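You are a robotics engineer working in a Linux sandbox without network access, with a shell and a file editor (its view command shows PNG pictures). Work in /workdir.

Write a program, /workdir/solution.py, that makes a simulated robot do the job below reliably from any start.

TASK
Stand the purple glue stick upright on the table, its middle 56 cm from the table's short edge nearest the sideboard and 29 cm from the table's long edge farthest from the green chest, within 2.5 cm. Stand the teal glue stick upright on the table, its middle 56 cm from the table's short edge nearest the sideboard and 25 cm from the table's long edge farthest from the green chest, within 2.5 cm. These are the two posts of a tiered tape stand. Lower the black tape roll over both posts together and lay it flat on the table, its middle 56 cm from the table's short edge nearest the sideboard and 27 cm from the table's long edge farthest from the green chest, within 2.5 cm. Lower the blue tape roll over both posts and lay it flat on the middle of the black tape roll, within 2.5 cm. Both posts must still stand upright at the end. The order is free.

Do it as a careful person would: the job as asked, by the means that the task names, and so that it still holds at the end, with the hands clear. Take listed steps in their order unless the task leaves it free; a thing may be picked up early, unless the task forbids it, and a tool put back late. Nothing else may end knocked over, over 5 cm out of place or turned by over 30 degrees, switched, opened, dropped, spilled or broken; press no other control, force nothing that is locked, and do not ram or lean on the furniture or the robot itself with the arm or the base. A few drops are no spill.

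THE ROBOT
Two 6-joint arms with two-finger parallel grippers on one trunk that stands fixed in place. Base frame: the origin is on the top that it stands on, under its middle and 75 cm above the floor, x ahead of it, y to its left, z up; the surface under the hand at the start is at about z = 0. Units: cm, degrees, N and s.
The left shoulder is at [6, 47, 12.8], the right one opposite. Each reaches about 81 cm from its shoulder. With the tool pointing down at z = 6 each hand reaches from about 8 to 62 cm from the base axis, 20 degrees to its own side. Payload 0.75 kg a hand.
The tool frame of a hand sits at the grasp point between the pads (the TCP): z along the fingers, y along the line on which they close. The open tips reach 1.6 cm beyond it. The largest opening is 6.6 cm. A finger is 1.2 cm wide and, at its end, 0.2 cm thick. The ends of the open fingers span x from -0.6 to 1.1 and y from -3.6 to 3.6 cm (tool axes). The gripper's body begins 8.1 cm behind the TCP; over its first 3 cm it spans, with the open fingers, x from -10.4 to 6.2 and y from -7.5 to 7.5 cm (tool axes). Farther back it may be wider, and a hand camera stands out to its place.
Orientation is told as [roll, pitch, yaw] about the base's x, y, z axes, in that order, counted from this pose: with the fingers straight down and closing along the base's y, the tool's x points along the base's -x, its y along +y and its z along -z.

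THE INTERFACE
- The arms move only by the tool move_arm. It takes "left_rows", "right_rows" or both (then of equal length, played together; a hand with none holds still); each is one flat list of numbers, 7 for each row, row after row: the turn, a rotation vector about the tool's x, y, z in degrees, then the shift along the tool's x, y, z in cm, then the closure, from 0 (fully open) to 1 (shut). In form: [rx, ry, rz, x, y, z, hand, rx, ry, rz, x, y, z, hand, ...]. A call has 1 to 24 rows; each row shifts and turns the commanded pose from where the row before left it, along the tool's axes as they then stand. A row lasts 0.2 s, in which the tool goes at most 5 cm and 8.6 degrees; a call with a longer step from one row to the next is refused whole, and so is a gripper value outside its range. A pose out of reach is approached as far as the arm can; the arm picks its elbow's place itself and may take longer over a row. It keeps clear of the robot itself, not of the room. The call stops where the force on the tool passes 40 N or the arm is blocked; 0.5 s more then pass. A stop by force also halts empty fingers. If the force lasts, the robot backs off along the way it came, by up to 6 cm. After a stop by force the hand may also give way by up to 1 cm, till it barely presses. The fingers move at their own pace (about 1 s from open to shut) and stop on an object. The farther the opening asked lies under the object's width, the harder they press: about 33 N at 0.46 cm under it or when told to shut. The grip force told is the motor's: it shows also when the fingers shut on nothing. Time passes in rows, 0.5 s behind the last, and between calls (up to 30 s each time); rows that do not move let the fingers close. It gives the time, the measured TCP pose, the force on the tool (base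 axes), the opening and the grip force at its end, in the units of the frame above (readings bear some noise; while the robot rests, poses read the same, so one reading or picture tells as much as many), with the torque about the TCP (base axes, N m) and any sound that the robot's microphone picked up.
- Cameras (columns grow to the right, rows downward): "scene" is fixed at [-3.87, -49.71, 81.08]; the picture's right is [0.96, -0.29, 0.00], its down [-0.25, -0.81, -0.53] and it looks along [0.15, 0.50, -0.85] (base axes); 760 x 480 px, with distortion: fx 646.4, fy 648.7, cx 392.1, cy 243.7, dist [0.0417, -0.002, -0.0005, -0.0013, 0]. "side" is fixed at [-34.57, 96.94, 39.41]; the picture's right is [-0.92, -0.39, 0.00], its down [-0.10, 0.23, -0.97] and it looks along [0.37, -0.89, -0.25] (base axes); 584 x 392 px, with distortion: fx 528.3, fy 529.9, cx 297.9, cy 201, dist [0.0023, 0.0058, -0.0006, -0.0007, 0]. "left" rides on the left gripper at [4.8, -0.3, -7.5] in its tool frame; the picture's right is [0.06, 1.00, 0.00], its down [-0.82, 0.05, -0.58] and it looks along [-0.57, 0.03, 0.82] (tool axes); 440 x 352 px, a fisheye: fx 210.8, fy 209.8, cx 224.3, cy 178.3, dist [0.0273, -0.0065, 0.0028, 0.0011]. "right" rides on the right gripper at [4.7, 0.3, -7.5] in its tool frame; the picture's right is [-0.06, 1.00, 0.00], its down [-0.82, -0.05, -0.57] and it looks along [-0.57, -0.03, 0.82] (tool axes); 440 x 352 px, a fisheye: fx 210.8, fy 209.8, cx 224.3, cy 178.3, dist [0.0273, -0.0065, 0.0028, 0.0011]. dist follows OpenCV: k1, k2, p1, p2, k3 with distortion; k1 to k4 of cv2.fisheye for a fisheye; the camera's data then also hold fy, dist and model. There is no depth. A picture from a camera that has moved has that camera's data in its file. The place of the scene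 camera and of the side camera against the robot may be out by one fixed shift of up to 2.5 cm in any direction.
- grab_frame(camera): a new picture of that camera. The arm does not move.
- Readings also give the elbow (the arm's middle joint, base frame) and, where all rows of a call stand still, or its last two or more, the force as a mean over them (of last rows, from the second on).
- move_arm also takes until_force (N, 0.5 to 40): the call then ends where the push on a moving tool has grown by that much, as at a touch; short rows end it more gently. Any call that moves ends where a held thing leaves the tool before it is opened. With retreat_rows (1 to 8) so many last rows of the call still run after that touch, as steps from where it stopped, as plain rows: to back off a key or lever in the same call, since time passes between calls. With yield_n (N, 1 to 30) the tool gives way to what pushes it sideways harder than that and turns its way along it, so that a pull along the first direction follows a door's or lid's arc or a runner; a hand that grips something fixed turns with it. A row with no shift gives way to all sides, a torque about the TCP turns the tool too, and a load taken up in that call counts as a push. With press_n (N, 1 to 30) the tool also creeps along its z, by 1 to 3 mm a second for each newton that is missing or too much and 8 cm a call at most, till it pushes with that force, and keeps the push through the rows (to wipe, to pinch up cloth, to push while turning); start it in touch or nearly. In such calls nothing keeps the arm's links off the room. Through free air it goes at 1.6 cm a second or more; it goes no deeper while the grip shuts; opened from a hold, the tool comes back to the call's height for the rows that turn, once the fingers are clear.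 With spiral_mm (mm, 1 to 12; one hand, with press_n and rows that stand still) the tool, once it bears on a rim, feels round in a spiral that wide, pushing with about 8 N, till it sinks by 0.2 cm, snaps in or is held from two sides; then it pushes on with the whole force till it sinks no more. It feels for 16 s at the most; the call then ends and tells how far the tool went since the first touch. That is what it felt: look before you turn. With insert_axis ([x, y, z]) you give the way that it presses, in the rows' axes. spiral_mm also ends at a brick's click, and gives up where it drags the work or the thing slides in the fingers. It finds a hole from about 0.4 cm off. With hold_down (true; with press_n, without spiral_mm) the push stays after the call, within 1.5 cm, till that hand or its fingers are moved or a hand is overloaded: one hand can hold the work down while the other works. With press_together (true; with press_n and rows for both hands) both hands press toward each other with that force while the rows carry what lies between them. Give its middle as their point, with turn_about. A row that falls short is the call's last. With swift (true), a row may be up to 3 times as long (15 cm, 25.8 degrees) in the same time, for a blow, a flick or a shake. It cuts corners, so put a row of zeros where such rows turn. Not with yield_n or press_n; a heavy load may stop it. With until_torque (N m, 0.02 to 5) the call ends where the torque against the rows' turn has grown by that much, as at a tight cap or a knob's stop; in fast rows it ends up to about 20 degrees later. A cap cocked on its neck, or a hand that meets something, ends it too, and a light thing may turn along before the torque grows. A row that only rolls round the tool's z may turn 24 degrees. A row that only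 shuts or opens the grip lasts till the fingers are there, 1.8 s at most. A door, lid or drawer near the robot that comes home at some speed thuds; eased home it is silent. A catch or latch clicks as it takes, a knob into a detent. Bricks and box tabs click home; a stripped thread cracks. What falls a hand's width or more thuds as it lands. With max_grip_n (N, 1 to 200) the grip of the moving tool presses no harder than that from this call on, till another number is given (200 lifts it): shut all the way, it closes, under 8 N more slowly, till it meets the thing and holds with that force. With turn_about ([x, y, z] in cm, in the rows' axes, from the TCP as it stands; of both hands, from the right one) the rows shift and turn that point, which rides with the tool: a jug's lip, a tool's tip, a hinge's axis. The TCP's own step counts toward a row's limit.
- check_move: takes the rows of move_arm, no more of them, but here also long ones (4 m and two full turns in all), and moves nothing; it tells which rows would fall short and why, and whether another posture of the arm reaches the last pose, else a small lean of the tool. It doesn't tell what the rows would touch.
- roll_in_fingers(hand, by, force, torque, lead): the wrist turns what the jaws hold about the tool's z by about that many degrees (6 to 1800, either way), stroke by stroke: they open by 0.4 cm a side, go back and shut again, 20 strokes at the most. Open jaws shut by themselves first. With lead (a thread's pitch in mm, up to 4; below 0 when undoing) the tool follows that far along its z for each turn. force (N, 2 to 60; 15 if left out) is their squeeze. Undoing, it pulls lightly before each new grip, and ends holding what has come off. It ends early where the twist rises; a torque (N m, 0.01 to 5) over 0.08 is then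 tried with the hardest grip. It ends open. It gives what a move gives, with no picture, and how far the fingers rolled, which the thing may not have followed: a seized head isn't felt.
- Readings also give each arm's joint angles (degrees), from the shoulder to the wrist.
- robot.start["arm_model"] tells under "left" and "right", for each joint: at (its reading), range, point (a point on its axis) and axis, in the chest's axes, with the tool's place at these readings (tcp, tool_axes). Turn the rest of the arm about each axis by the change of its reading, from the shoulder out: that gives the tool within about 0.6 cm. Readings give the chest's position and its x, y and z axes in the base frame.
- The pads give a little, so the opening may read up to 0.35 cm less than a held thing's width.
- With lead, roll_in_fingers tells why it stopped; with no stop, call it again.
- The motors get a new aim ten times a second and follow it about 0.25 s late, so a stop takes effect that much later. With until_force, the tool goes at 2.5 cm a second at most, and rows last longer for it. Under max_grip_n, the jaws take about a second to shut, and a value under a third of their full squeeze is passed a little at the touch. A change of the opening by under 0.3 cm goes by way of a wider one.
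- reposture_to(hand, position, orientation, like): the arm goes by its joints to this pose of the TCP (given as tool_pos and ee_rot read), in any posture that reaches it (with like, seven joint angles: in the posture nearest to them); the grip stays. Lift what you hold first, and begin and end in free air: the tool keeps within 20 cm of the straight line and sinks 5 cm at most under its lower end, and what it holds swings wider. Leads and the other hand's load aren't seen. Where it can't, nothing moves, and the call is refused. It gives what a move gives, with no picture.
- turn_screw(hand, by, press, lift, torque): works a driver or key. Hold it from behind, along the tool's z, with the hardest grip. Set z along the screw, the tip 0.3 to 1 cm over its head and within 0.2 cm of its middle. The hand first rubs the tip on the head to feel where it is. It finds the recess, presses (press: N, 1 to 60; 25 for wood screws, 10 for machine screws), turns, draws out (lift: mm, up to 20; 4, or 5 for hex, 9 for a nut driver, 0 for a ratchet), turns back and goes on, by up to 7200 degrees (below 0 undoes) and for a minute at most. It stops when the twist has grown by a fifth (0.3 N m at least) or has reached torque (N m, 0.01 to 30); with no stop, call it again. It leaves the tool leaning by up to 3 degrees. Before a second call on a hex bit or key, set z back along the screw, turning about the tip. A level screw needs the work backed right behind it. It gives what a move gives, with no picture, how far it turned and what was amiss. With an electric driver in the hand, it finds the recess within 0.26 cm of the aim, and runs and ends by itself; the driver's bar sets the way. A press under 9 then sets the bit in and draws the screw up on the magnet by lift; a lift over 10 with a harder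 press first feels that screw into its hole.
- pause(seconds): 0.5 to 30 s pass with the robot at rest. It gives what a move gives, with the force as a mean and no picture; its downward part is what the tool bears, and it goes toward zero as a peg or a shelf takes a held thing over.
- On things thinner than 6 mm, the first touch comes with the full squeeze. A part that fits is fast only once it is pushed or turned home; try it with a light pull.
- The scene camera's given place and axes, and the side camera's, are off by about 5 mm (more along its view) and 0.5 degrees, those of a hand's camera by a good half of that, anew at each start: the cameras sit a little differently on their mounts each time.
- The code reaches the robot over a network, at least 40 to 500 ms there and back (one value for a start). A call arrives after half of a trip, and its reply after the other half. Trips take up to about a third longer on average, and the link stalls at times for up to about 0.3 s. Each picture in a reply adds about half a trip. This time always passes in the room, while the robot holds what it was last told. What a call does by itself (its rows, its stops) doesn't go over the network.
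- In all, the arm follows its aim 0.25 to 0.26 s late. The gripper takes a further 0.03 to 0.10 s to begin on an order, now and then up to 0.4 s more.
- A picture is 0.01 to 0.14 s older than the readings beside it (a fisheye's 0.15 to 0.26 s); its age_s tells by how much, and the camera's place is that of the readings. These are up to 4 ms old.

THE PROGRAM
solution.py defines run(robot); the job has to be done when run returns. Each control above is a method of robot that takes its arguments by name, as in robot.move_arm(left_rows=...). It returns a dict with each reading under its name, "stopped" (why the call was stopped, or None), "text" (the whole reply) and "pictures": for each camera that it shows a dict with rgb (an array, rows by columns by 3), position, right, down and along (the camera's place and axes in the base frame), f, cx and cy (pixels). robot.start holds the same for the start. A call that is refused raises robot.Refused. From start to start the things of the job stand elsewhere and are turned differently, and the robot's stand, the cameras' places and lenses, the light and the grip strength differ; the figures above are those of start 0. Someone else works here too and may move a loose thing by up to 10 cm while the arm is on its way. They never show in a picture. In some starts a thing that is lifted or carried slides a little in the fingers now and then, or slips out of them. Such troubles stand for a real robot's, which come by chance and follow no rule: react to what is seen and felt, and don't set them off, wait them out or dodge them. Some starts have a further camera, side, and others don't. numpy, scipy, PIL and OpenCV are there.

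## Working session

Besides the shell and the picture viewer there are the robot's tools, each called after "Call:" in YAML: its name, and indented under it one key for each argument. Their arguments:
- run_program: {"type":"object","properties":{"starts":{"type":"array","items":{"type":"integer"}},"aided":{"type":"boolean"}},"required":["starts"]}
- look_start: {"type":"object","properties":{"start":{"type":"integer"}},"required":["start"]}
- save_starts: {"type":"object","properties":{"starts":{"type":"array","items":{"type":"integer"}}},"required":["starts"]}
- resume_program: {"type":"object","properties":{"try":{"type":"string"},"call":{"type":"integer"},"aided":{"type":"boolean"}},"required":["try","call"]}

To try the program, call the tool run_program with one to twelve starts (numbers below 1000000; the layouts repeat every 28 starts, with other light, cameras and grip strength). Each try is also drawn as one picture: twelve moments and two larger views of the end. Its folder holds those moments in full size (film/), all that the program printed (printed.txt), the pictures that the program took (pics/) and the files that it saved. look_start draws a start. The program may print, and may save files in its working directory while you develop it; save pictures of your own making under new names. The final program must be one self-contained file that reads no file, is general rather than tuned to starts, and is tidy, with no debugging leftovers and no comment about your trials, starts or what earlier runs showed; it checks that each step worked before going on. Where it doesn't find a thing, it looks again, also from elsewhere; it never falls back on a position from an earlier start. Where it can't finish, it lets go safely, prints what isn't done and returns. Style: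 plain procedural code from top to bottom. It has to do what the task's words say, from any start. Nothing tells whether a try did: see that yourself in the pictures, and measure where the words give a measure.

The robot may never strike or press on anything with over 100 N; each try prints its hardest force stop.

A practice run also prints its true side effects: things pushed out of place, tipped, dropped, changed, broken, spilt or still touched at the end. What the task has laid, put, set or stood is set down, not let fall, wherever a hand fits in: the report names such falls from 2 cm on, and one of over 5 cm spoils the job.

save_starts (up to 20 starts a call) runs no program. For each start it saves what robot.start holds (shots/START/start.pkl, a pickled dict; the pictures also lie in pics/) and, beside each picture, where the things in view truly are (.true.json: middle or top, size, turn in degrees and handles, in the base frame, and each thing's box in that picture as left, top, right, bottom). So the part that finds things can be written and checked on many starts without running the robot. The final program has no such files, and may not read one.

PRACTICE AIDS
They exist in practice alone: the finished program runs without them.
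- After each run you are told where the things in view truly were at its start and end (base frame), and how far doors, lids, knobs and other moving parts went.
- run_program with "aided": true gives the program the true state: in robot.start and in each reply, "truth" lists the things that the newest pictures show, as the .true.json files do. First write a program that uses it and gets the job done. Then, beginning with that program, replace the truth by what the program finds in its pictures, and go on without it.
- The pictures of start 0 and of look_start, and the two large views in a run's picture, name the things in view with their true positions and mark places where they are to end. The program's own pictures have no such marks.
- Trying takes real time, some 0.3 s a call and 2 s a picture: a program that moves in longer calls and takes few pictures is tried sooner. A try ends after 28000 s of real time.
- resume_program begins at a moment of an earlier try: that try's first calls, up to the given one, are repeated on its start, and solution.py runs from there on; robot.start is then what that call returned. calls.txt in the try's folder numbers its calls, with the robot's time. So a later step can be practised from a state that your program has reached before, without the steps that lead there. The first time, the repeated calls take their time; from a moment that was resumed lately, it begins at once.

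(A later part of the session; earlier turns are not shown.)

```bash
cd /workdir && wc -l src/*.py && cat src/a_base.py src/b_cam.py
```

```text
  246 src/a_base.py
  223 src/b_cam.py
  135 src/c_calib.py
  262 src/d_things.py
  161 src/e_plan.py
  178 src/f_moves.py
  153 src/z_main.py
 1358 total
"""Build a tiered tape stand: two glue sticks as posts, two tape rolls lowered over them.

The scene camera's picture of the tablecloth serves as a map. Every hand picture is matched
to it, which gives the hand's true pose; the things are then measured in those pictures.
Units are cm and degrees. A pose is a 4 x 4 matrix in the base frame.
"""
import cv2
import numpy as np
from scipy.optimize import least_squares
from scipy.spatial.transform import Rotation

HANDS = ("right", "left")
SIDE = {"right": -1, "left": 1}
UP = np.array([0.0, 0.0, 1.0])
FULL_OPENING = 6.6
PLAY = np.array([0.12, 0.12, 0.08, 0.2, 0.2, 0.8])  # what the joints' play leaves open of a hand's pose

# The map of the table plane.
CELL = 0.15
MAP_X, MAP_Y = np.arange(-22, 64, CELL), np.arange(-82, 56, CELL)
GRID = np.stack(np.meshgrid(MAP_X, MAP_Y, [0.0], indexing="ij"), -1)[:, :, 0]

state = {}


class Trouble(Exception):
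    """A step did not work."""


# ---------------------------------------------------------------- geometry

def unit(v):
    v = np.asarray(v, float)
    return v / np.maximum(np.linalg.norm(v, axis=-1, keepdims=True), 1e-9)


def rotation(vector):
    return cv2.Rodrigues(np.radians(np.asarray(vector, float)))[0]


def turn_of(matrix):
    return Rotation.from_matrix(matrix[:3, :3]).as_rotvec(degrees=True)


def frame(position, axes=np.eye(3)):
    pose = np.eye(4)
    pose[:3, :3], pose[:3, 3] = axes, position
    return pose


def tool_pose(position, yaw=0.0, pitch=0.0, roll=0.0):
    axes = Rotation.from_euler("xyz", [roll, pitch, yaw], degrees=True).as_matrix()
    return frame(position, axes @ np.diag([-1.0, 1.0, -1.0]))


def nudged(pose, change):
    """The pose shifted by change[:3] and turned on the spot by change[3:], in base axes."""
    return frame(pose[:3, 3] + change[:3], rotation(change[3:]) @ pose[:3, :3])


def shifted(pose, shift):
    return frame(pose[:3, 3] + shift, pose[:3, :3])


def change_between(old, new):
    return np.r_[new[:3, 3] - old[:3, 3], turn_of(new[:3, :3] @ old[:3, :3].T)]


def apply(pose, points):
    return np.asarray(points) @ pose[:3, :3].T + pose[:3, 3]


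def heading(angle):
    return np.array([np.cos(np.radians(angle)), np.sin(np.radians(angle)), 0.0])


def gap(a, b):
    """Distance in the table's plane."""
    return np.linalg.norm(np.asarray(a)[..., :2] - np.asarray(b)[..., :2], axis=-1)


# ---------------------------------------------------------------- the arms

def read_arm(start, hand):
    """The arm's chain of turning joints and what it is commanded to."""
    model = start["arm_model"][hand]
    chest = frame(start["chest position"], np.array(start["chest axes"]).T)
    used = [i for i, axis in enumerate(model["axis"]) if np.any(axis)]
    tool_axes = Rotation.from_matrix(np.array(model["tool_axes"]).T).as_matrix()
    return {"used": used,
            "at": np.array(model["at"])[used],
            "range": np.array(model["range"])[used],
            "points": apply(chest, np.array(model["point"])[used]),
            "axes": unit(np.array(model["axis"])[used] @ chest[:3, :3].T),
            "tool": chest @ frame(model["tcp"], tool_axes),
            "command": np.array(start[hand + "_joint angles"])[used],
            "forward lead": np.full(len(used), 0.3),
            "closure": 0.0}


def chain(hand, joints):
    """The tool's pose at these joint angles, and the joints' points and axes."""
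    arm = state[hand]
    motion, points, axes = np.eye(4), [], []
    for point, axis, angle in zip(arm["points"], arm["axes"], joints - arm["at"]):
        points.append(apply(motion, point))
        axes.append(motion[:3, :3] @ axis)
        turn = rotation(axis * angle)
        motion = motion @ frame(point - turn @ point, turn)
    return motion @ arm["tool"], np.array(points), np.array(axes)


def read_joints(hand):
    return np.array(state["reply"][hand + "_joint angles"])[state[hand]["used"]]


def read_pose(hand):
    roll, pitch, yaw = state["reply"][hand + "_ee_rot"]
    return tool_pose(state["reply"][hand + "_tool_pos"], yaw, pitch, roll)


def read_opening(hand):
    return state["reply"][hand + "_grip_width"]


def modelled_pose(hand, joints, reading, offsets):
    """Where the tool is if the joints read wrong by these offsets."""
    return chain(hand, joints + offsets)[0] @ np.linalg.inv(chain(hand, joints)[0]) @ reading


def true_pose(hand):
    arm = state[hand]
    pose = modelled_pose(hand, read_joints(hand), read_pose(hand), arm["offsets"])
    return nudged(pose, arm["drift"])


def joints_near(hand, pose, joints):
    """Joint angles near these that bring the tool to the pose, or None."""
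    for _ in range(40):
        reached, points, axes = chain(hand, joints)
        error = change_between(reached, pose)
        if np.abs(error).max() < 0.01:
            return joints
        jacobian = np.r_[np.radians(np.cross(axes, reached[:3, 3] - points)).T, axes.T]
        step = np.linalg.solve(jacobian.T @ jacobian + 1e-5 * np.eye(6), jacobian.T @ error)
        joints = joints + step * min(1.0, 20 / np.abs(step).max())
    return None


def solve_joints(hand, pose):
    """Joint readings that truly bring the tool to this pose, elbow up; None if out of reach."""
    arm = state[hand]
    away = pose[:3, 3] - 20 * pose[:3, 2] - arm["points"][0]
    guess = np.array([-SIDE[hand] * np.degrees(np.arctan2(away[1], away[0])), 0.0, 90.0, 0.0, 90.0, 0.0])
    start, _, axes = chain(hand, guess)
    guess[5] = change_between(start, pose)[3:] @ axes[5]
    joints = joints_near(hand, pose, guess)
    if joints is None:
        return None
    joints = joints - arm["offsets"]
    joints[5] = (joints[5] + 180) % 360 - 180
    inside = (joints > arm["range"][:, 0] + 3) & (joints < arm["range"][:, 1] - 3)
    return joints if inside.all() and joints[4] > 15 else None


def send(hand, commands):
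    """Play these joint commands as rows of tool steps, split where a step is too long."""
    arm, rows = state[hand], []
    for old, new in zip([arm["command"], *commands], commands):
        whole = change_between(chain(hand, old)[0], chain(hand, new)[0])
        parts = int(max(np.linalg.norm(whole[:3]) // 4.5, np.linalg.norm(whole[3:]) // 7.8)) + 1
        points = np.linspace(old, new, parts + 1)
        for before, after in zip(points, points[1:]):
            step = np.linalg.inv(chain(hand, before)[0]) @ chain(hand, after)[0]
            rows.append(([*turn_of(step), *step[:3, 3], arm["closure"]], after))
    for first in range(0, len(rows), 24):
        batch = rows[first:first + 24]
        try:
            state["reply"] = state["robot"].move_arm(**{hand + "_rows": [float(v) for row, _ in batch for v in row]})
        except state["robot"].Refused as refusal:
            raise Trouble(f"a move was refused: {refusal}")
        arm["command"] = batch[-1][1]
        if state["reply"]["stopped"]:
            arm["command"] = read_joints(hand)
            raise Trouble(state["reply"]["stopped"].split(";")[0])


def dead_band(hand, joints):
    """How far a joint's command must turn back before the joint follows; the shoulder's grows with its lever."""
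    points = chain(hand, joints)[1]
    return np.array([0.35, 0.85 + 0.026 * gap(points[4], points[1]), 0.85, 0.25, 0.45, 0.4])


def move(hand, pose, pace=3.0):
    """One straight move toward a true pose, pace cm a row; gives the error that remains.

    Against the friction, each joint's command leads it by as much as it last had to.
    """
    arm = state[hand]
    joints, goal = read_joints(hand), solve_joints(hand, nudged(pose, -arm["drift"]))
    if goal is None:
        raise Trouble(f"the {hand} hand can't reach {np.round(pose[:3, 3], 1)}")
    start, end = chain(hand, joints)[0][:3, 3], chain(hand, goal)[0][:3, 3]
    count = int(max(1, np.ceil(np.linalg.norm(end - start) / pace), np.ceil(np.abs(goal - joints).max() / (2 * pace + 1))))
    lead, anchor, direction, commands = arm["command"] - joints, joints, np.zeros(6), []
    for share in np.arange(1, count + 1) / count:
        guess = joints + share * (goal - joints)
        aim = joints_near(hand, frame(start + share * (end - start), chain(hand, guess)[0][:3, :3]), guess)
        aim = guess if aim is None else aim
        moving = np.abs(aim - anchor) > 0.3
        direction, anchor = np.where(moving, np.sign(aim - anchor), direction), np.where(moving, aim, anchor)
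        commands.append(aim + np.where(direction, arm["forward lead"] - dead_band(hand, aim) * (direction < 0), lead))
    send(hand, commands)
    lead, band = arm["command"] - read_joints(hand), dead_band(hand, goal)
    arm["forward lead"] = np.where(direction, lead + band * (direction < 0), np.clip(arm["forward lead"], lead, lead + band))
    return change_between(pose, true_pose(hand))


def settle(hand, pose, within):
    """Move there and correct until the tool is that near."""
    for _ in range(4):
        error = move(hand, pose)
        note("  settle", error)
        if np.linalg.norm(error[:3]) < within and np.linalg.norm(error[3:]) < 1.2:
            return
    if np.linalg.norm(error[:3]) > 1.0 or np.linalg.norm(error[3:]) > 4:
        raise Trouble(f"the {hand} hand stays short of {np.round(pose[:3, 3], 1)}")


def creep(hand, pose, step):
    """Go there in short steps, each correcting the one before. False if something holds the hand back."""
    way = pose[:3, 3] - true_pose(hand)[:3, 3]
    for rest in np.linspace(1, 0, int(np.linalg.norm(way) // step) + 2)[1:]:
        for allowed in (0.7, 0.6):
            error = move(hand, shifted(pose, -rest * way), 1.0)
            note("  creep", round(pose[2, 3] - rest * way[2], 2), error, state["reply"][hand + "_force"])
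            if -error[:3] @ unit(way) < allowed:
                break
            if allowed < 0.7 or state["reply"][hand + "_force"][2] > 20:
                return False
    return True


def set_opening(hand, width):
    state[hand]["closure"] = float(np.clip(1 - width / FULL_OPENING, 0, 1))
    send(hand, [state[hand]["command"]])
# ---------------------------------------------------------------- pictures

def grab(camera):
    shot = dict(state["robot"].grab_frame(camera=camera)["pictures"][camera])
    axes = Rotation.from_matrix(np.array([shot["right"], shot["down"], shot["along"]]).T)
    shot.update(camera=camera, told=frame(shot["position"], axes.as_matrix()))
    if camera in HANDS:
        shot.update(joints=read_joints(camera), reading=read_pose(camera),
                    opening=read_opening(camera), drift=state[camera]["drift"])
    shot["pose"] = camera_pose(shot)
    shot["clear"] = clear_pixels(shot)
    return shot


def hand_pose(shot):
    pose = modelled_pose(shot["camera"], shot["joints"], shot["reading"], state[shot["camera"]]["offsets"])
    return nudged(pose, shot["drift"])


def camera_pose(shot):
    if shot["camera"] not in HANDS:
        return nudged(shot["told"], state["scene error"])
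    on_tool = nudged(np.linalg.inv(shot["reading"]) @ shot["told"], state[shot["camera"]]["mount"])
    return hand_pose(shot) @ on_tool


def project(shot, points, pose=None):
    """Pixels of points in the base frame; far outside the picture if they are not in front."""
    pose = shot["pose"] if pose is None else pose
    x, y, z = np.moveaxis((np.asarray(points, float) - pose[:3, 3]) @ pose[:3, :3], -1, 0)
    k = np.r_[shot.get("dist", []), np.zeros(5)]
    if shot.get("model") == "fisheye":
        radius = np.hypot(x, y) + 1e-9
        angle = np.arctan2(radius, z)
        r2 = angle * angle
        scale = angle * (1 + r2 * (k[0] + r2 * (k[1] + r2 * (k[2] + r2 * k[3])))) / radius
        u, v, hidden = x * scale, y * scale, angle > 1.45
    else:
        x, y = x / np.maximum(z, 1.0), y / np.maximum(z, 1.0)
        r2 = x * x + y * y
        scale = 1 + r2 * (k[0] + r2 * (k[1] + r2 * k[4]))
        u = x * scale + 2 * k[2] * x * y + k[3] * (r2 + 2 * x * x)
        v = y * scale + 2 * k[3] * x * y + k[2] * (r2 + 2 * y * y)
        hidden = (z < 1) | (r2 > 1.5)
    pixels = np.stack([u * shot["f"] + shot["cx"], v * shot.get("fy", shot["f"]) + shot["cy"]], -1)
    return np.where(hidden[..., None], -1e4, pixels)


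def sample(image, pixels):
    """The image's values at these pixels, 0 outside."""
    flat = np.asarray(pixels, np.float32).reshape(-1, 2)
    padded = np.pad(flat, ((0, -len(flat) % 256), (0, 0))).reshape(-1, 256, 2)
    values = cv2.remap(np.asarray(image, np.float32), padded, None, cv2.INTER_LINEAR)
    return values.reshape(-1, *image.shape[2:])[:len(flat)].reshape(*pixels.shape[:-1], *image.shape[2:])


def blur(image, sigma):
    return cv2.GaussianBlur(np.asarray(image, np.float32), (0, 0), sigma)


def paint_hull(mask, shot, points, value, pose=None):
    """Fill the outline that a convex body has in the picture."""
    pixels = project(shot, points, pose)
    pixels = pixels[pixels[:, 0] > -1e3]
    if len(pixels) > 2:
        cv2.fillConvexPoly(mask, cv2.convexHull(np.rint(pixels).astype(np.int32)), value)


# A finger in sections: z, least and greatest x, inner and outer face from the plane of its tip.
FINGER = [(1.7, -0.7, 0.9, -0.05, 0.3), (-3.4, -1.8, 2.1, 0.1, 2.7), (-6.0, -2.8, 2.4, 0.2, 2.9),
          (-8.0, -3.0, 2.4, 0.3, 2.9)]
# A finger's outline as its camera sees it: x, y from the plane of its tip, z.
FINGER_OUTLINE = np.concatenate([np.linspace((1.3, 1.88, -1.5), (0.85, -0.11, 1.6), 16)[1:-1],
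                                 np.linspace((0.85, 0, 1.6), (-0.17, 0, 1.6), 6)[1:-1],
                                 np.linspace((-0.17, 0, 1.6), (-1.5, 0.29, -3), 16)[1:-1]])


def finger_points(opening, side, sections=FINGER):
    return np.array([[x, side * (opening / 2 + y), z]
                     for z, x0, x1, y0, y1 in sections for x in (x0, x1) for y in (y0, y1)])


def clear_pixels(shot):
    """1 where the picture shows the room, 0 on the fingers and outside the lens."""
    mask = np.ones(shot["rgb"].shape[:2], np.uint8)
    if shot["camera"] in HANDS:
        rows, columns = np.indices(mask.shape)
        mask[np.hypot(columns - shot["cx"], rows - shot["cy"]) > 1.1 * shot["f"]] = 0
        on_tool = np.linalg.inv(hand_pose(shot)) @ shot["pose"]
        for side in (-1, 1):
            for k in range(len(FINGER) - 1):
                paint_hull(mask, shot, finger_points(shot["opening"], side, FINGER[k:k + 2]), 0, on_tool)
    return cv2.erode(mask, np.ones((5, 5), np.uint8)).astype(np.float32)


# ---------------------------------------------------------------- the cloth as a map

def window_round(centre, reach):
    i, j = (centre[0] - MAP_X[0]) / CELL, (centre[1] - MAP_Y[0]) / CELL
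    n = reach / CELL
    return np.s_[int(max(0, i - n)):int(max(0, i + n)), int(max(0, j - n)):int(max(0, j + n))]


def top_view(shot, window):
    """The picture laid onto the table's plane, and where it is valid."""
    pixels = project(shot, GRID[window])
    return sample(shot["rgb"], pixels), (sample(shot["clear"], pixels) > 0.99).astype(np.float32)


def pattern(colours, valid):
    """The cloth's stripes in colour and brightness, freed from light and shadow."""
    total = colours.sum(2) + 15
    stripes = np.dstack([colours @ [1, -0.5, -0.5] / total, np.log(total) / 4])
    valid, weight = valid[..., None], blur(valid, 8)[..., None] + 1e-3
    stripes = blur((stripes - blur(stripes * valid, 8) / weight) * valid, 0.7)
    return (stripes / np.sqrt(blur(stripes ** 2, 12) / weight + 0.008 ** 2)).astype(np.float32)


def without_arms(scenes):
    """One scene picture from several: each part comes from those that show colour there, not a grey arm."""
    pictures = np.array([scene["rgb"] for scene in scenes], np.float32)
    weights = np.array([blur(np.ptp(rgb, axis=2) / (rgb.max(2) + 20), 5) for rgb in pictures])[..., None] ** 6 + 1e-12
    return {**scenes[0], "rgb": (pictures * weights).sum(0) / weights.sum(0)}


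def make_map(scene):
    colours, valid = top_view(scene, np.s_[:, :])
    state["map"] = pattern(colours, valid)


def match_patches(shot, search, half=16):
    """Pairs of table points: where a patch of this picture seems to lie, where the map has it."""
    window = window_round(shot["pose"][:3, 3], min(36, 1.5 * shot["pose"][2, 3]))
    colours, valid = top_view(shot, window)
    stripes, cloth, span = pattern(colours, valid), state["map"], half + search
    pairs = []
    for i in range(half, valid.shape[0] - half, half):
        for j in range(half, valid.shape[1] - half, half):
            patch = np.s_[i - half:i + half + 1, j - half:j + half + 1]
            a, b = i + window[0].start, j + window[1].start
            if valid[patch].mean() < 0.85 or not (span <= a < len(MAP_X) - span and span <= b < len(MAP_Y) - span):
                continue
            likeness = cv2.matchTemplate(cloth[a - span:a + span + 1, b - span:b + span + 1],
                                         stripes[patch], cv2.TM_CCOEFF_NORMED)
            m, n = np.unravel_index(likeness.argmax(), likeness.shape)
            if 0 < m < 2 * search and 0 < n < 2 * search and 0.45 < likeness[m, n]:
                peak = [m + peak_offset(likeness[m - 1:m + 2, n]), n + peak_offset(likeness[m, n - 1:n + 2])]
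                pairs.append([*GRID[a, b], *(GRID[a, b, :2] + (np.array(peak) - search) * CELL), 0,
                              likeness[m, n] ** 2])
    pairs = np.array(pairs).reshape(-1, 7)
    return pairs[:, :3], pairs[:, 3:6], pairs[:, 6]


def peak_offset(three):
    return 0.5 * (three[0] - three[2]) / min(three[0] - 2 * three[1] + three[2], -1e-9)


def rays_to(pose, points):
    return (points - pose[:3, 3]) @ pose[:3, :3]


def on_table(pose, rays):
    rays = rays @ pose[:3, :3].T
    return pose[:2, 3] - rays[:, :2] * (pose[2, 3] / rays[:, 2:])


def register(shot, search, slack):
    """Correct a hand picture's pose by the map; slack is how far off it may be, in units of PLAY.

    Gives the agreeing patches as rays of this camera and points of the map, or None.
    """
    seen, mapped, weights = match_patches(shot, search)
    if len(seen) >= 10 and search > 8:
        agreeing = cv2.findHomography(seen[:, :2], mapped[:, :2], cv2.RANSAC, 0.3,
                                      maxIters=20000, confidence=0.9999)[1].ravel() > 0
        seen, mapped, weights = seen[agreeing], mapped[agreeing], weights[agreeing]
    if len(seen) < 10:
        return None
    rays, tool = rays_to(shot["pose"], seen), hand_pose(shot)
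    on_tool = np.linalg.inv(tool) @ shot["pose"]

    def misses(change):
        return on_table(nudged(tool, change) @ on_tool, rays) - mapped[:, :2]

    def residuals(change):
        return np.r_[(misses(change) * weights[:, None] / 0.06).ravel(), change / (slack * PLAY)]

    change = least_squares(residuals, np.zeros(6), loss="soft_l1").x
    change = least_squares(residuals, change, loss="cauchy").x
    agreeing = np.linalg.norm(misses(change), axis=1) < 0.2
    if agreeing.sum() < max(10, 0.4 * len(seen)):
        return None
    shot["drift"] = change_between(nudged(tool, -shot["drift"]), nudged(tool, change))
    shot["pose"] = camera_pose(shot)
    return rays[agreeing], mapped[agreeing], weights[agreeing]


def adjust(scene, shots, matches):
    """Fit the scene camera's error and the arms' joint offsets and camera mounts to the matches."""
    scene_rays = [rays_to(scene["pose"], mapped) for _, mapped, _ in matches]
    spread = np.r_[[1.5] * 3, [0.5] * 3, np.tile([1, 1, 1, 3, 3, 3] + [0.07] * 3 + [0.3] * 3, 2),
                   np.tile(PLAY, len(shots))]
    expected = np.concatenate([np.zeros(6), *(np.r_[np.zeros(6), state[h]["mount by fingers"]] for h in HANDS),
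                               np.zeros(6 * len(shots))])

    def residuals(values):
        state["scene error"] = values[:6]
        for k, hand in enumerate(HANDS):
            state[hand]["offsets"], state[hand]["mount"] = values[6 + 12 * k:18 + 12 * k].reshape(2, 6)
        scene["pose"] = camera_pose(scene)
        parts = [(values - expected) / spread]
        for shot, drift, (rays, _, weights), theirs in zip(shots, values[30:].reshape(-1, 6), matches, scene_rays):
            shot["drift"] = drift
            shot["pose"] = camera_pose(shot)
            miss = on_table(shot["pose"], rays) - on_table(scene["pose"], theirs)
            parts.append((miss * weights[:, None] / 0.1).ravel())
        return np.concatenate(parts)

    start = np.concatenate([state["scene error"], *(state[h][k] for h in HANDS for k in ("offsets", "mount")),
                            np.zeros(6 * len(shots))])
    residuals(least_squares(residuals, start, x_scale=spread, max_nfev=12, ftol=1e-4).x)
```

```bash
cd /workdir && cat src/c_calib.py src/d_things.py
```

```text
def forget_calibration():
    state.pop("table", None)
    state["scene error"] = np.zeros(6)
    for hand in HANDS:
        state[hand].update({error: np.zeros(6) for error in ("offsets", "mount", "drift")})


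def find_mount(hand, shots):
    """How far the hand's camera sits from its told place, by the dark outline of the open fingers."""
    light = np.log(blur(np.mean([shot["rgb"] for shot in shots], 0), 0.8).mean(2) + 8)
    on_tool = np.mean([np.linalg.inv(shot["reading"]) @ shot["told"] for shot in shots], 0)
    lattice, best = np.stack(np.meshgrid(*[np.arange(-11, 12)] * 3), -1).reshape(-1, 3), np.zeros(3)
    for shifts in (0.1 * lattice, 0.015 * lattice):
        contrast = 0
        for side in (-1, 1):
            points = (FINGER_OUTLINE + [0, FULL_OPENING / 2, 0]) * [1, side, 1] - best
            normals = outward_normals(project(shots[0], points, on_tool))[1:-1]
            pixels = project(shots[0], points[1:-1] - shifts[:, None], on_tool)
            contrast += np.tanh(sample(light, pixels + 1.5 * normals) - sample(light, pixels - 1.5 * normals)).sum(1)
        best = best + shifts[contrast.argmax()]
    state[hand]["mount"] = state[hand]["mount by fingers"] = np.r_[best, 0, 0, 0]
    note("mount", hand, best, contrast.max() / 60)
    for shot in shots:
        shot["drift"] = np.zeros(6)
        shot["pose"] = camera_pose(shot)
        shot["clear"] = clear_pixels(shot)


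def calibrate(scene, shots):
    """Bring the scene camera and both arms into agreement."""
    forget_calibration()
    scene["pose"] = camera_pose(scene)
    for hand in HANDS:
        find_mount(hand, [shot for shot in shots if shot["camera"] == hand])
    for search, slack in ((40, 20), (8, 4), (4, 2)):
        make_map(scene)
        matches = [register(shot, search, slack) for shot in shots]
        matched = [(shot, match) for shot, match in zip(shots, matches) if match is not None]
        if search > 8:
            matched = without_misfits(matched)
        note("calibrate", search, [0 if m is None else len(m[0]) for m in matches], len(matched))
        well_matched = [shot["camera"] for shot, match in matched if search > 4 or len(match[0]) >= 30]
        if min(well_matched.count(hand) for hand in HANDS) < 2 or (search == 4 and len(well_matched) < 7):
            raise Trouble("the hand pictures don't match the scene picture")
        for shot in shots:
            shot["drift"] = np.zeros(6)
        adjust(scene, *zip(*matched))
        for shot in shots:
            shot["pose"] = camera_pose(shot)
    make_map(scene)


def without_misfits(matched):
    """Drop pictures that have locked onto the wrong repeat of the cloth's pattern."""
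    kept = []
    for hand in HANDS:
        own = [(shot, match) for shot, match in matched if shot["camera"] == hand]
        drifts = np.array([shot["drift"] for shot, _ in own]).reshape(-1, 6)
        apart = np.linalg.norm(drifts[:, None, :2] - drifts[None, :, :2], axis=-1)
        if own:
            votes = (apart < 1.8) @ [len(match[0]) for _, match in own]
            kept += [pair for pair, distance in zip(own, apart[votes.argmax()]) if distance < 1.8]
    return kept


def balance_colours(shots):
    """Per camera, the gains that make the cloth look grey on the whole."""
    for camera in {shot["camera"] for shot in shots}:
        means = []
        for shot in shots:
            if shot["camera"] == camera:
                colours, valid = top_view(shot, window_round([15, -5], 22))
                means.append(blur(colours, 12)[blur(valid, 12) > 0.98])
        means = np.concatenate(means) + 1
        state["gains", camera] = 1 / np.median(3 * means / means.sum(1, keepdims=True), axis=0)


EDGE_ROUNDING = 0.4  # the cloth seems to end this much before it hangs down


def edge_points(shot, across):
    """Points where the cloth gives way to the yellower floor, going along -x (across 0) or -y (1)."""
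    colours, valid = top_view(shot, np.s_[:, :])
    colours = colours * state["gains", shot["camera"]]
    blueness = colours[..., 2] / (colours.sum(2) + 3)
    valid = valid * (gap(GRID, shot["pose"][:3, 3]) < 1.2 * shot["pose"][2, 3])
    blueness, valid, grid = (np.moveaxis(a, across, 1) for a in (blueness, valid, GRID))
    points, band = [], 12
    for i in range(0, len(valid) - 16, 16):
        profile, seen = blueness[i:i + 16].mean(0), valid[i:i + 16].min(0)
        step = np.convolve(profile, np.repeat([1, -1], band) / band, "same")
        step *= np.convolve(seen, np.ones(2 * band + 8), "same") > 2 * band + 7.5
        if step.max() > 0.05:
            first = np.argmax(step > 0.05)
            j = first + np.argmax(step[first:first + 2 * band])
            points.append((grid[i + 8, j, :2] + grid[i + 7, j - 1, :2]) / 2)
    return points


def find_corner(shots):
    """The table's frame: at the corner of the long edge behind the robot and the short edge on its right."""
    edges = [np.reshape([point for shot in shots for point in edge_points(shot, across)], (-1, 2))
             for across in (0, 1)]
    edges = [points[points[:, across] < limit] for across, (points, limit) in enumerate(zip(edges, (0, -45)))]
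    best = (0, None)
    for angle in np.arange(-8, 8, 0.1) if min(len(points) for points in edges) > 3 else []:
        axes, support, corner = rotation(angle * UP), [], np.zeros(3)
        for across, points in enumerate(edges):
            distances = points @ axes[:2, across]
            votes = np.exp(-((distances[:, None] - distances) / 0.25) ** 2)
            weights = votes[votes.sum(1).argmax()]
            support.append(weights.sum())
            corner += axes[:, across] * np.average(distances, weights=weights)
        if min(support) > 3 and sum(support) > best[0]:
            best = (sum(support), frame(corner, axes))
    note("corner", [len(e) for e in edges], best[0])
    if best[1] is None:
        raise Trouble("the table's edges aren't in view")
    return shifted(best[1], [-EDGE_ROUNDING, -EDGE_ROUNDING, 0])


def find_clutter(shots):
    """Points of the table, 1.8 cm apart, where the pictures don't agree on bare cloth."""
    total, squares, views = 0, 0, 0
    for shot in shots:
        colours, valid = top_view(shot, np.s_[:, :])
        valid = valid * (gap(GRID, shot["pose"][:3, 3]) < 1.1 * shot["pose"][2, 3])
        stripes = pattern(colours, valid)
        total, squares, views = total + stripes, squares + stripes ** 2, views + valid
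    agreement = blur((total ** 2 - squares).mean(2), 7) / (blur(views * (views - 1), 7) + 0.5)
    return GRID[::12, ::12][agreement[::12, ::12] < 0.4]


# ---------------------------------------------------------------- finding the things

# A thing's pose has its origin in the middle of its bottom and its z along its axis.
THINGS = {"purple": {"title": "purple glue stick", "radius": 1.25, "height": 9.7, "grip depth": 3.4},
          "teal": {"title": "teal glue stick", "radius": 1.25, "height": 9.7, "grip depth": 3.4},
          "black": {"title": "black tape roll", "radius": 5.75, "height": 4.8, "grip depth": 2.9},
          "blue": {"title": "blue tape roll", "radius": 5.6, "height": 2.5, "grip depth": 2.0}}
STICKS, ROLLS = ("purple", "teal"), ("black", "blue")
CAP, FOOT = [(1.21, 6.1), (1.21, 9.6)], (1.27, 0.15)  # rings of a stick's outline: radius, height
HOLE_RADIUS, CORE_RADIUS = 3.8, 4.12


def posed_along(foot, axis):
    """A thing's pose with its y level."""
    across = unit(np.cross(UP, axis)) if axis[2] < 0.9999 else heading(90)
    return frame(foot, np.c_[np.cross(across, axis), across, axis])


def tilt_of(pose):
    return np.degrees(np.arccos(np.clip(pose[2, 2], -1, 1)))


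def ramp(values, low, high):
    return np.clip((values - low) / (high - low), 0, 1)


def colour_map(shot, name):
    """How much each pixel looks like this colour, from 0 to 1; "light" is the logarithm of brightness."""
    if "colours" not in shot:
        rgb = blur(shot["rgb"], 0.6) * state["gains", shot["camera"]].astype(np.float32)
        hue, saturation, value = cv2.split(cv2.cvtColor(rgb / 255, cv2.COLOR_RGB2HSV))

        def tint(middle, width, low, high):
            return ramp(np.abs((hue - middle + 180) % 360 - 180), 1.6 * width, width) * ramp(saturation, low, high)

        light = np.log(rgb.mean(2) + 8)
        usual = np.median(light[shot["clear"] > 0])
        shot["colours"] = {"purple": tint(287, 30, 0.12, 0.25), "teal": tint(167, 20, 0.27, 0.45),
                           "blue": tint(219, 12, 0.08, 0.2), "black": ramp(saturation, 0.3, 0.15) * ramp(value, 0.8, 0.6),
                           "white": ramp(saturation, 0.4, 0.25) * ramp(light - usual, -0.1, 0.5),
                           "tan": tint(38, 14, 0.05, 0.15), "light": light}
    return shot["colours"][name]


def ring(radius, z, count):
    angles = np.arange(count) * 2 * np.pi / count
    return np.c_[radius * np.cos(angles), radius * np.sin(angles), np.full(count, z)]


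def stick_scores(shot, name, feet, axes):
    """How well the picture shows a stick with these feet and axes, and how much of it is in view."""
    across = unit(np.cross(axes, feet - shot["pose"][:3, 3]))

    def pixels(heights, offsets):
        points = [feet + height * axes + offset * across for height in heights for offset in offsets]
        return project(shot, np.stack(points, 1))

    cap, white = colour_map(shot, name), colour_map(shot, "white")
    on_cap, on_body = pixels((6.8, 7.8, 8.8), (-0.7, 0, 0.7)), pixels((0.8, 2, 3.4, 4.8), (-0.6, 0.6))
    coloured = sample(cap, on_cap).mean(1) - sample(cap, pixels((7, 8.6), (-1.9, 1.9))).mean(1)
    covered = np.linalg.norm(on_body - on_cap[:, 1:2], axis=-1) < np.linalg.norm(on_cap[:, :1] - on_cap[:, 2:3], axis=-1)
    pale = np.where(covered, 0.6, sample(white, on_body)).mean(1) - 0.5 * sample(white, pixels((1.5, 4), (-1.9, 1.9))).mean(1)
    return np.maximum(coloured, 0) * (0.15 + np.maximum(pale, 0)), sample(shot["clear"], on_cap).mean(1)


def roll_scores(shot, name, feet):
    """The same for a roll that lies flat: a band of tape round a paler core."""
    def pixels(radius):
        return project(shot, feet[:, None] + ring(radius, THINGS[name]["height"], 20))

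    band, core = pixels(4.9), pixels(3.9)
    light, clear = colour_map(shot, "light"), sample(shot["clear"], band)
    paler = ramp(sample(light, core) - sample(light, pixels(4.6)), 0, 0.3)
    if name == "blue":
        likeness = sample(colour_map(shot, name), band) * (1 - 0.6 * sample(colour_map(shot, name), pixels(3.4)))
    else:
        likeness = sample(colour_map(shot, name), band) * paler * (0.4 + 0.6 * sample(colour_map(shot, "tan"), core))
    return (likeness * clear).sum(1) / np.maximum(clear.sum(1), 12), clear.mean(1)


def search(name, shots, near, reach, level=0.0, tilt=0):
    """The most likely pose of a thing resting at this level within reach of a point, and its score."""
    steps = np.arange(-reach, reach + 0.01, 0.35)
    spots = np.stack(np.meshgrid(steps + near[0], steps + near[1], [level]), -1).reshape(-1, 3)
    spots = spots[(gap(spots, near) <= reach) & (spots[:, 0] > -12) & (spots[:, 0] < 50)]
    if name in STICKS:
        along, up = np.sin(np.radians(tilt)), np.cos(np.radians(tilt))
        caps = spots + UP * (7.8 * up + THINGS[name]["radius"] * along)
        seen = sum(sample(blur(colour_map(shot, name), 2) * shot["clear"], project(shot, caps)) for shot in shots)
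        caps = caps[np.argsort(-seen)[:1000 if tilt else 3000]]
        directions = np.array([along * heading(angle) + up * UP for angle in range(0, 360, 10 if tilt else 360)])
        axes = np.tile(directions, (len(caps), 1))
        feet = np.repeat(caps, len(directions), 0) - 7.8 * axes
        results = [stick_scores(shot, name, feet, axes) for shot in shots]
    else:
        feet, axes = spots, np.tile(UP, (len(spots), 1))
        results = [roll_scores(shot, name, feet) for shot in shots]
    scores, views = np.moveaxis(np.array(results), 1, 0)
    views = views * (views > 0.6)
    total = (scores * views).sum(0) / np.maximum(views.sum(0), min(len(shots), 2))
    return posed_along(feet[total.argmax()], axes[total.argmax()]), total.max()


def outline(shot, pose, rings):
    """Points on the visible outline of a round convex body, in its own frame, and the outline's normals."""
    points = np.concatenate([ring(radius, z, 48) for radius, z in rings])
    pixels = project(shot, apply(pose, points))
    if pixels.min() < -1e3:
        return np.zeros((0, 3)), np.zeros((0, 2))
    hull = cv2.convexHull(pixels.astype(np.float32), returnPoints=False).ravel()
    lengths = np.r_[0, np.cumsum(np.linalg.norm(np.roll(pixels[hull], -1, 0) - pixels[hull], axis=1))]
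    places = np.linspace(0, lengths[-1], 60, endpoint=False)
    points = np.stack([np.interp(places, lengths, points[np.r_[hull, hull[0]], k]) for k in range(3)], 1)
    return points, outward_normals(project(shot, apply(pose, points)))


def outward_normals(pixels):
    normals = unit(np.roll(pixels, -1, 0) - np.roll(pixels, 1, 0)) @ [[0, -1], [1, 0]]
    return normals * np.sign(((pixels - pixels.mean(0)) * normals).sum())


def contours(shot, name, pose):
    """A thing's edges: points in its frame, normals in the picture, and the colour behind the normals."""
    radius, height = THINGS[name]["radius"], THINGS[name]["height"]
    if name in ROLLS:
        core, rim = ring(CORE_RADIUS, height, 72), ring(radius, height, 72)
        return [(core, -outward_normals(project(shot, apply(pose, core))), name),
                (rim, outward_normals(project(shot, apply(pose, rim))), name)]
    points, normals = outline(shot, pose, [FOOT] + CAP)
    body = points[:, 2] < CAP[0][1] - 0.3
    return [(*outline(shot, pose, CAP), name), (points[body], normals[body], "white")]


def hidden(shot, points, but):
    """Which points lie behind one of the other things."""
    camera = shot["pose"][:3, 3]
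    rays = points[:, None] + unit(camera - points)[:, None] * np.arange(0.4, 24, 0.4)[:, None]
    behind = np.zeros(len(points), bool)
    for name, pose in state["poses"].items():
        if name != but:
            x, y, z = np.moveaxis(apply(np.linalg.inv(pose), rays), -1, 0)
            radius = np.hypot(x, y)
            solid = (radius < THINGS[name]["radius"] + 0.2) & (radius > (HOLE_RADIUS - 0.2) * (name in ROLLS))
            behind |= (solid & (z > 0) & (z < THINGS[name]["height"])).any(1)
    return behind


def shows_cap(shot, name, pose):
    """Whether a stick's cap, as far as it is in view, has its colour. This needs no sharp edges."""
    points = apply(pose, np.concatenate([ring(0.4, 9.7, 10), ring(0.9, 9.7, 10), ring(0.8, 8.5, 10), ring(0.8, 7.5, 10)]))
    pixels = project(shot, points)
    visible = (sample(shot["clear"], pixels) > 0.9) & ~hidden(shot, points, name)
    return sample(colour_map(shot, name), pixels)[visible].sum() > 0.6 * max(visible.sum(), 8)


def find_edges(shot, pixels, normals, colour, reach):
    """For each point, how far along its normal the colour ends at a sharp edge, and how plainly."""
    steps = np.arange(-reach - 4, reach + 4.1, 0.5)
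    line = pixels[:, None] + steps[None, :, None] * normals[:, None]
    rgb, own = np.sqrt(sample(shot["rgb"], line) + 8), sample(colour_map(shot, colour), line)

    def shift(values, by):
        return values[:, 8 + by:len(steps) - 8 + by]

    sharpness = np.linalg.norm(shift(rgb, 1) + shift(rgb, 2) - shift(rgb, -1) - shift(rgb, -2), axis=-1)
    behind = sum(shift(own, -k) for k in (4, 6, 8)) / 3
    ahead = sum(shift(own, k) for k in (3, 5)) / 2
    even = 1 / (1 + np.linalg.norm(shift(rgb, -4) - shift(rgb, -8), axis=-1))
    clear = sample(shot["clear"], line)
    strength = sharpness * even * behind * (1 - 0.6 * ahead) * shift(clear, -4) * shift(clear, 4)
    best = strength.argmax(1)
    return steps[8 + best], strength[np.arange(len(best)), best], clear[:, len(steps) // 2] > 0.9


def fit(shots, name, pose, slack, reach=0.7):
    """Refine a pose on the edges in these pictures.

    slack is how far it may move, in its own axes and about its middle. Gives the pose and the share
    of its visible outline that agrees.
    """
    middle = frame([0, 0, THINGS[name]["height"] / 2])
    slack, change = np.asarray(slack, float), np.zeros(6)

    def posed(values):
        return pose @ middle @ frame(values[:3], rotation(values[3:])) @ np.linalg.inv(middle)

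    for share in (1, 1, 0.5, 0.3, 0.2):
        found, visible = [], 0
        for shot in shots:
            scale = shot["f"] / np.linalg.norm((posed(change) @ middle)[:3, 3] - shot["pose"][:3, 3])
            span = max(2.5, round(reach * share * scale))
            for points, normals, colour in contours(shot, name, posed(change)):
                if len(points):
                    pixels = project(shot, apply(posed(change), points))
                    offsets, strengths, clear = find_edges(shot, pixels, normals, colour, span)
                    clear &= ~hidden(shot, apply(posed(change), points), name)
                    good = clear & (strengths > 0.25)
                    visible += clear.sum()
                    found.append((shot, points[good], normals[good], (pixels + offsets[:, None] * normals)[good],
                                  np.sqrt(np.minimum(strengths[good] / 1.5, 1)), 0.6 + 0.1 * span))
        if sum(len(part[1]) for part in found) < 12:
            return pose, 0.0

        def misses(values):
            return [((project(shot, apply(posed(values), points)) - edges) * normals).sum(1)
                    for shot, points, normals, edges, _, _ in found]

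        def residuals(values):
            parts = [miss * part[4] / part[5] for miss, part in zip(misses(values), found)]
            return np.concatenate([*(np.sign(p) * np.sqrt(np.log1p(p * p)) for p in parts), values / slack])

        change = least_squares(residuals, change, x_scale=np.minimum(slack, 1), max_nfev=15).x
    return posed(change), (np.abs(np.concatenate(misses(change))) < 1.3).sum() / max(visible, 30)


def fit_resting(shots, name, pose, reach=0.7):
    """Fit a thing that slides, or swings round if it lies. What seems a change of height is the camera's error."""
    slack = [0.15, 2, 2, 10, 1e-3, 1e-3] if tilt_of(pose) > 75 else [2, 2, 0.15, 1e-3, 1e-3, 1e-3]
    found, quality = fit(shots, name, pose, slack, reach)
    return shifted(found, (pose[2, 3] - found[2, 3]) * UP), quality


def refine(shots, name, pose):
    """Fit a thing freely, then set it square on what it rests on if it is nearly so."""
    pose, quality = fit(shots, name, pose, [2, 2, 2, 15, 15, 1e-3])
    foot, axis, top = pose[:3, 3], pose[:3, 2], apply(pose, THINGS[name]["height"] * UP)
    levels = [0.0] + [THINGS[roll]["height"] for roll in ROLLS if roll != name]
    level = min(levels, key=lambda z: abs(z - foot[2]))
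    if tilt_of(pose) < (12 if name in STICKS else 6) and abs(foot[2] - level) < 0.8:
        pose = frame([*top[:2], level])
    elif name in STICKS and abs(tilt_of(pose) - 90) < 5 and foot[2] < 2:
        pose = posed_along([*foot[:2], THINGS[name]["radius"]], unit(axis * [1, 1, 0]))
    else:
        return posed_along(foot, axis), quality
    return fit_resting(shots, name, pose, 0.4)


def guesses(name, shots):
    """Poses to try for a thing: where it was last, then the best matches near there and on the whole table."""
    areas = [([15, -3], 48)]
    if name in state["poses"]:
        areas.insert(0, (state["poses"][name][:3, 3], 12))
        yield state["poses"][name]
    for near, reach in areas:
        for option in [{"tilt": t} for t in (0, 90, 30, 60)] if name in STICKS else [{"level": z} for z in (0, 4.8, 2.5)]:
            pose, score = search(name, shots, near, reach, **option)
            note("  guess", name, reach, option, pose[:3, 3], score)
            if score > 0.08:
                yield pose


def find(name, shots):
    """A thing's pose in these pictures, or None."""
    best = (0.45, None)
    for guess in guesses(name, shots):
        pose, quality = refine([shot for shot in shots if shot["camera"] in HANDS], name, guess)
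        note("  refined", name, pose[:3, 3], pose[:3, 2], quality)
        if quality > best[0]:
            best = (quality, pose)
        if quality > 0.62:
            break
    return best[1]
```

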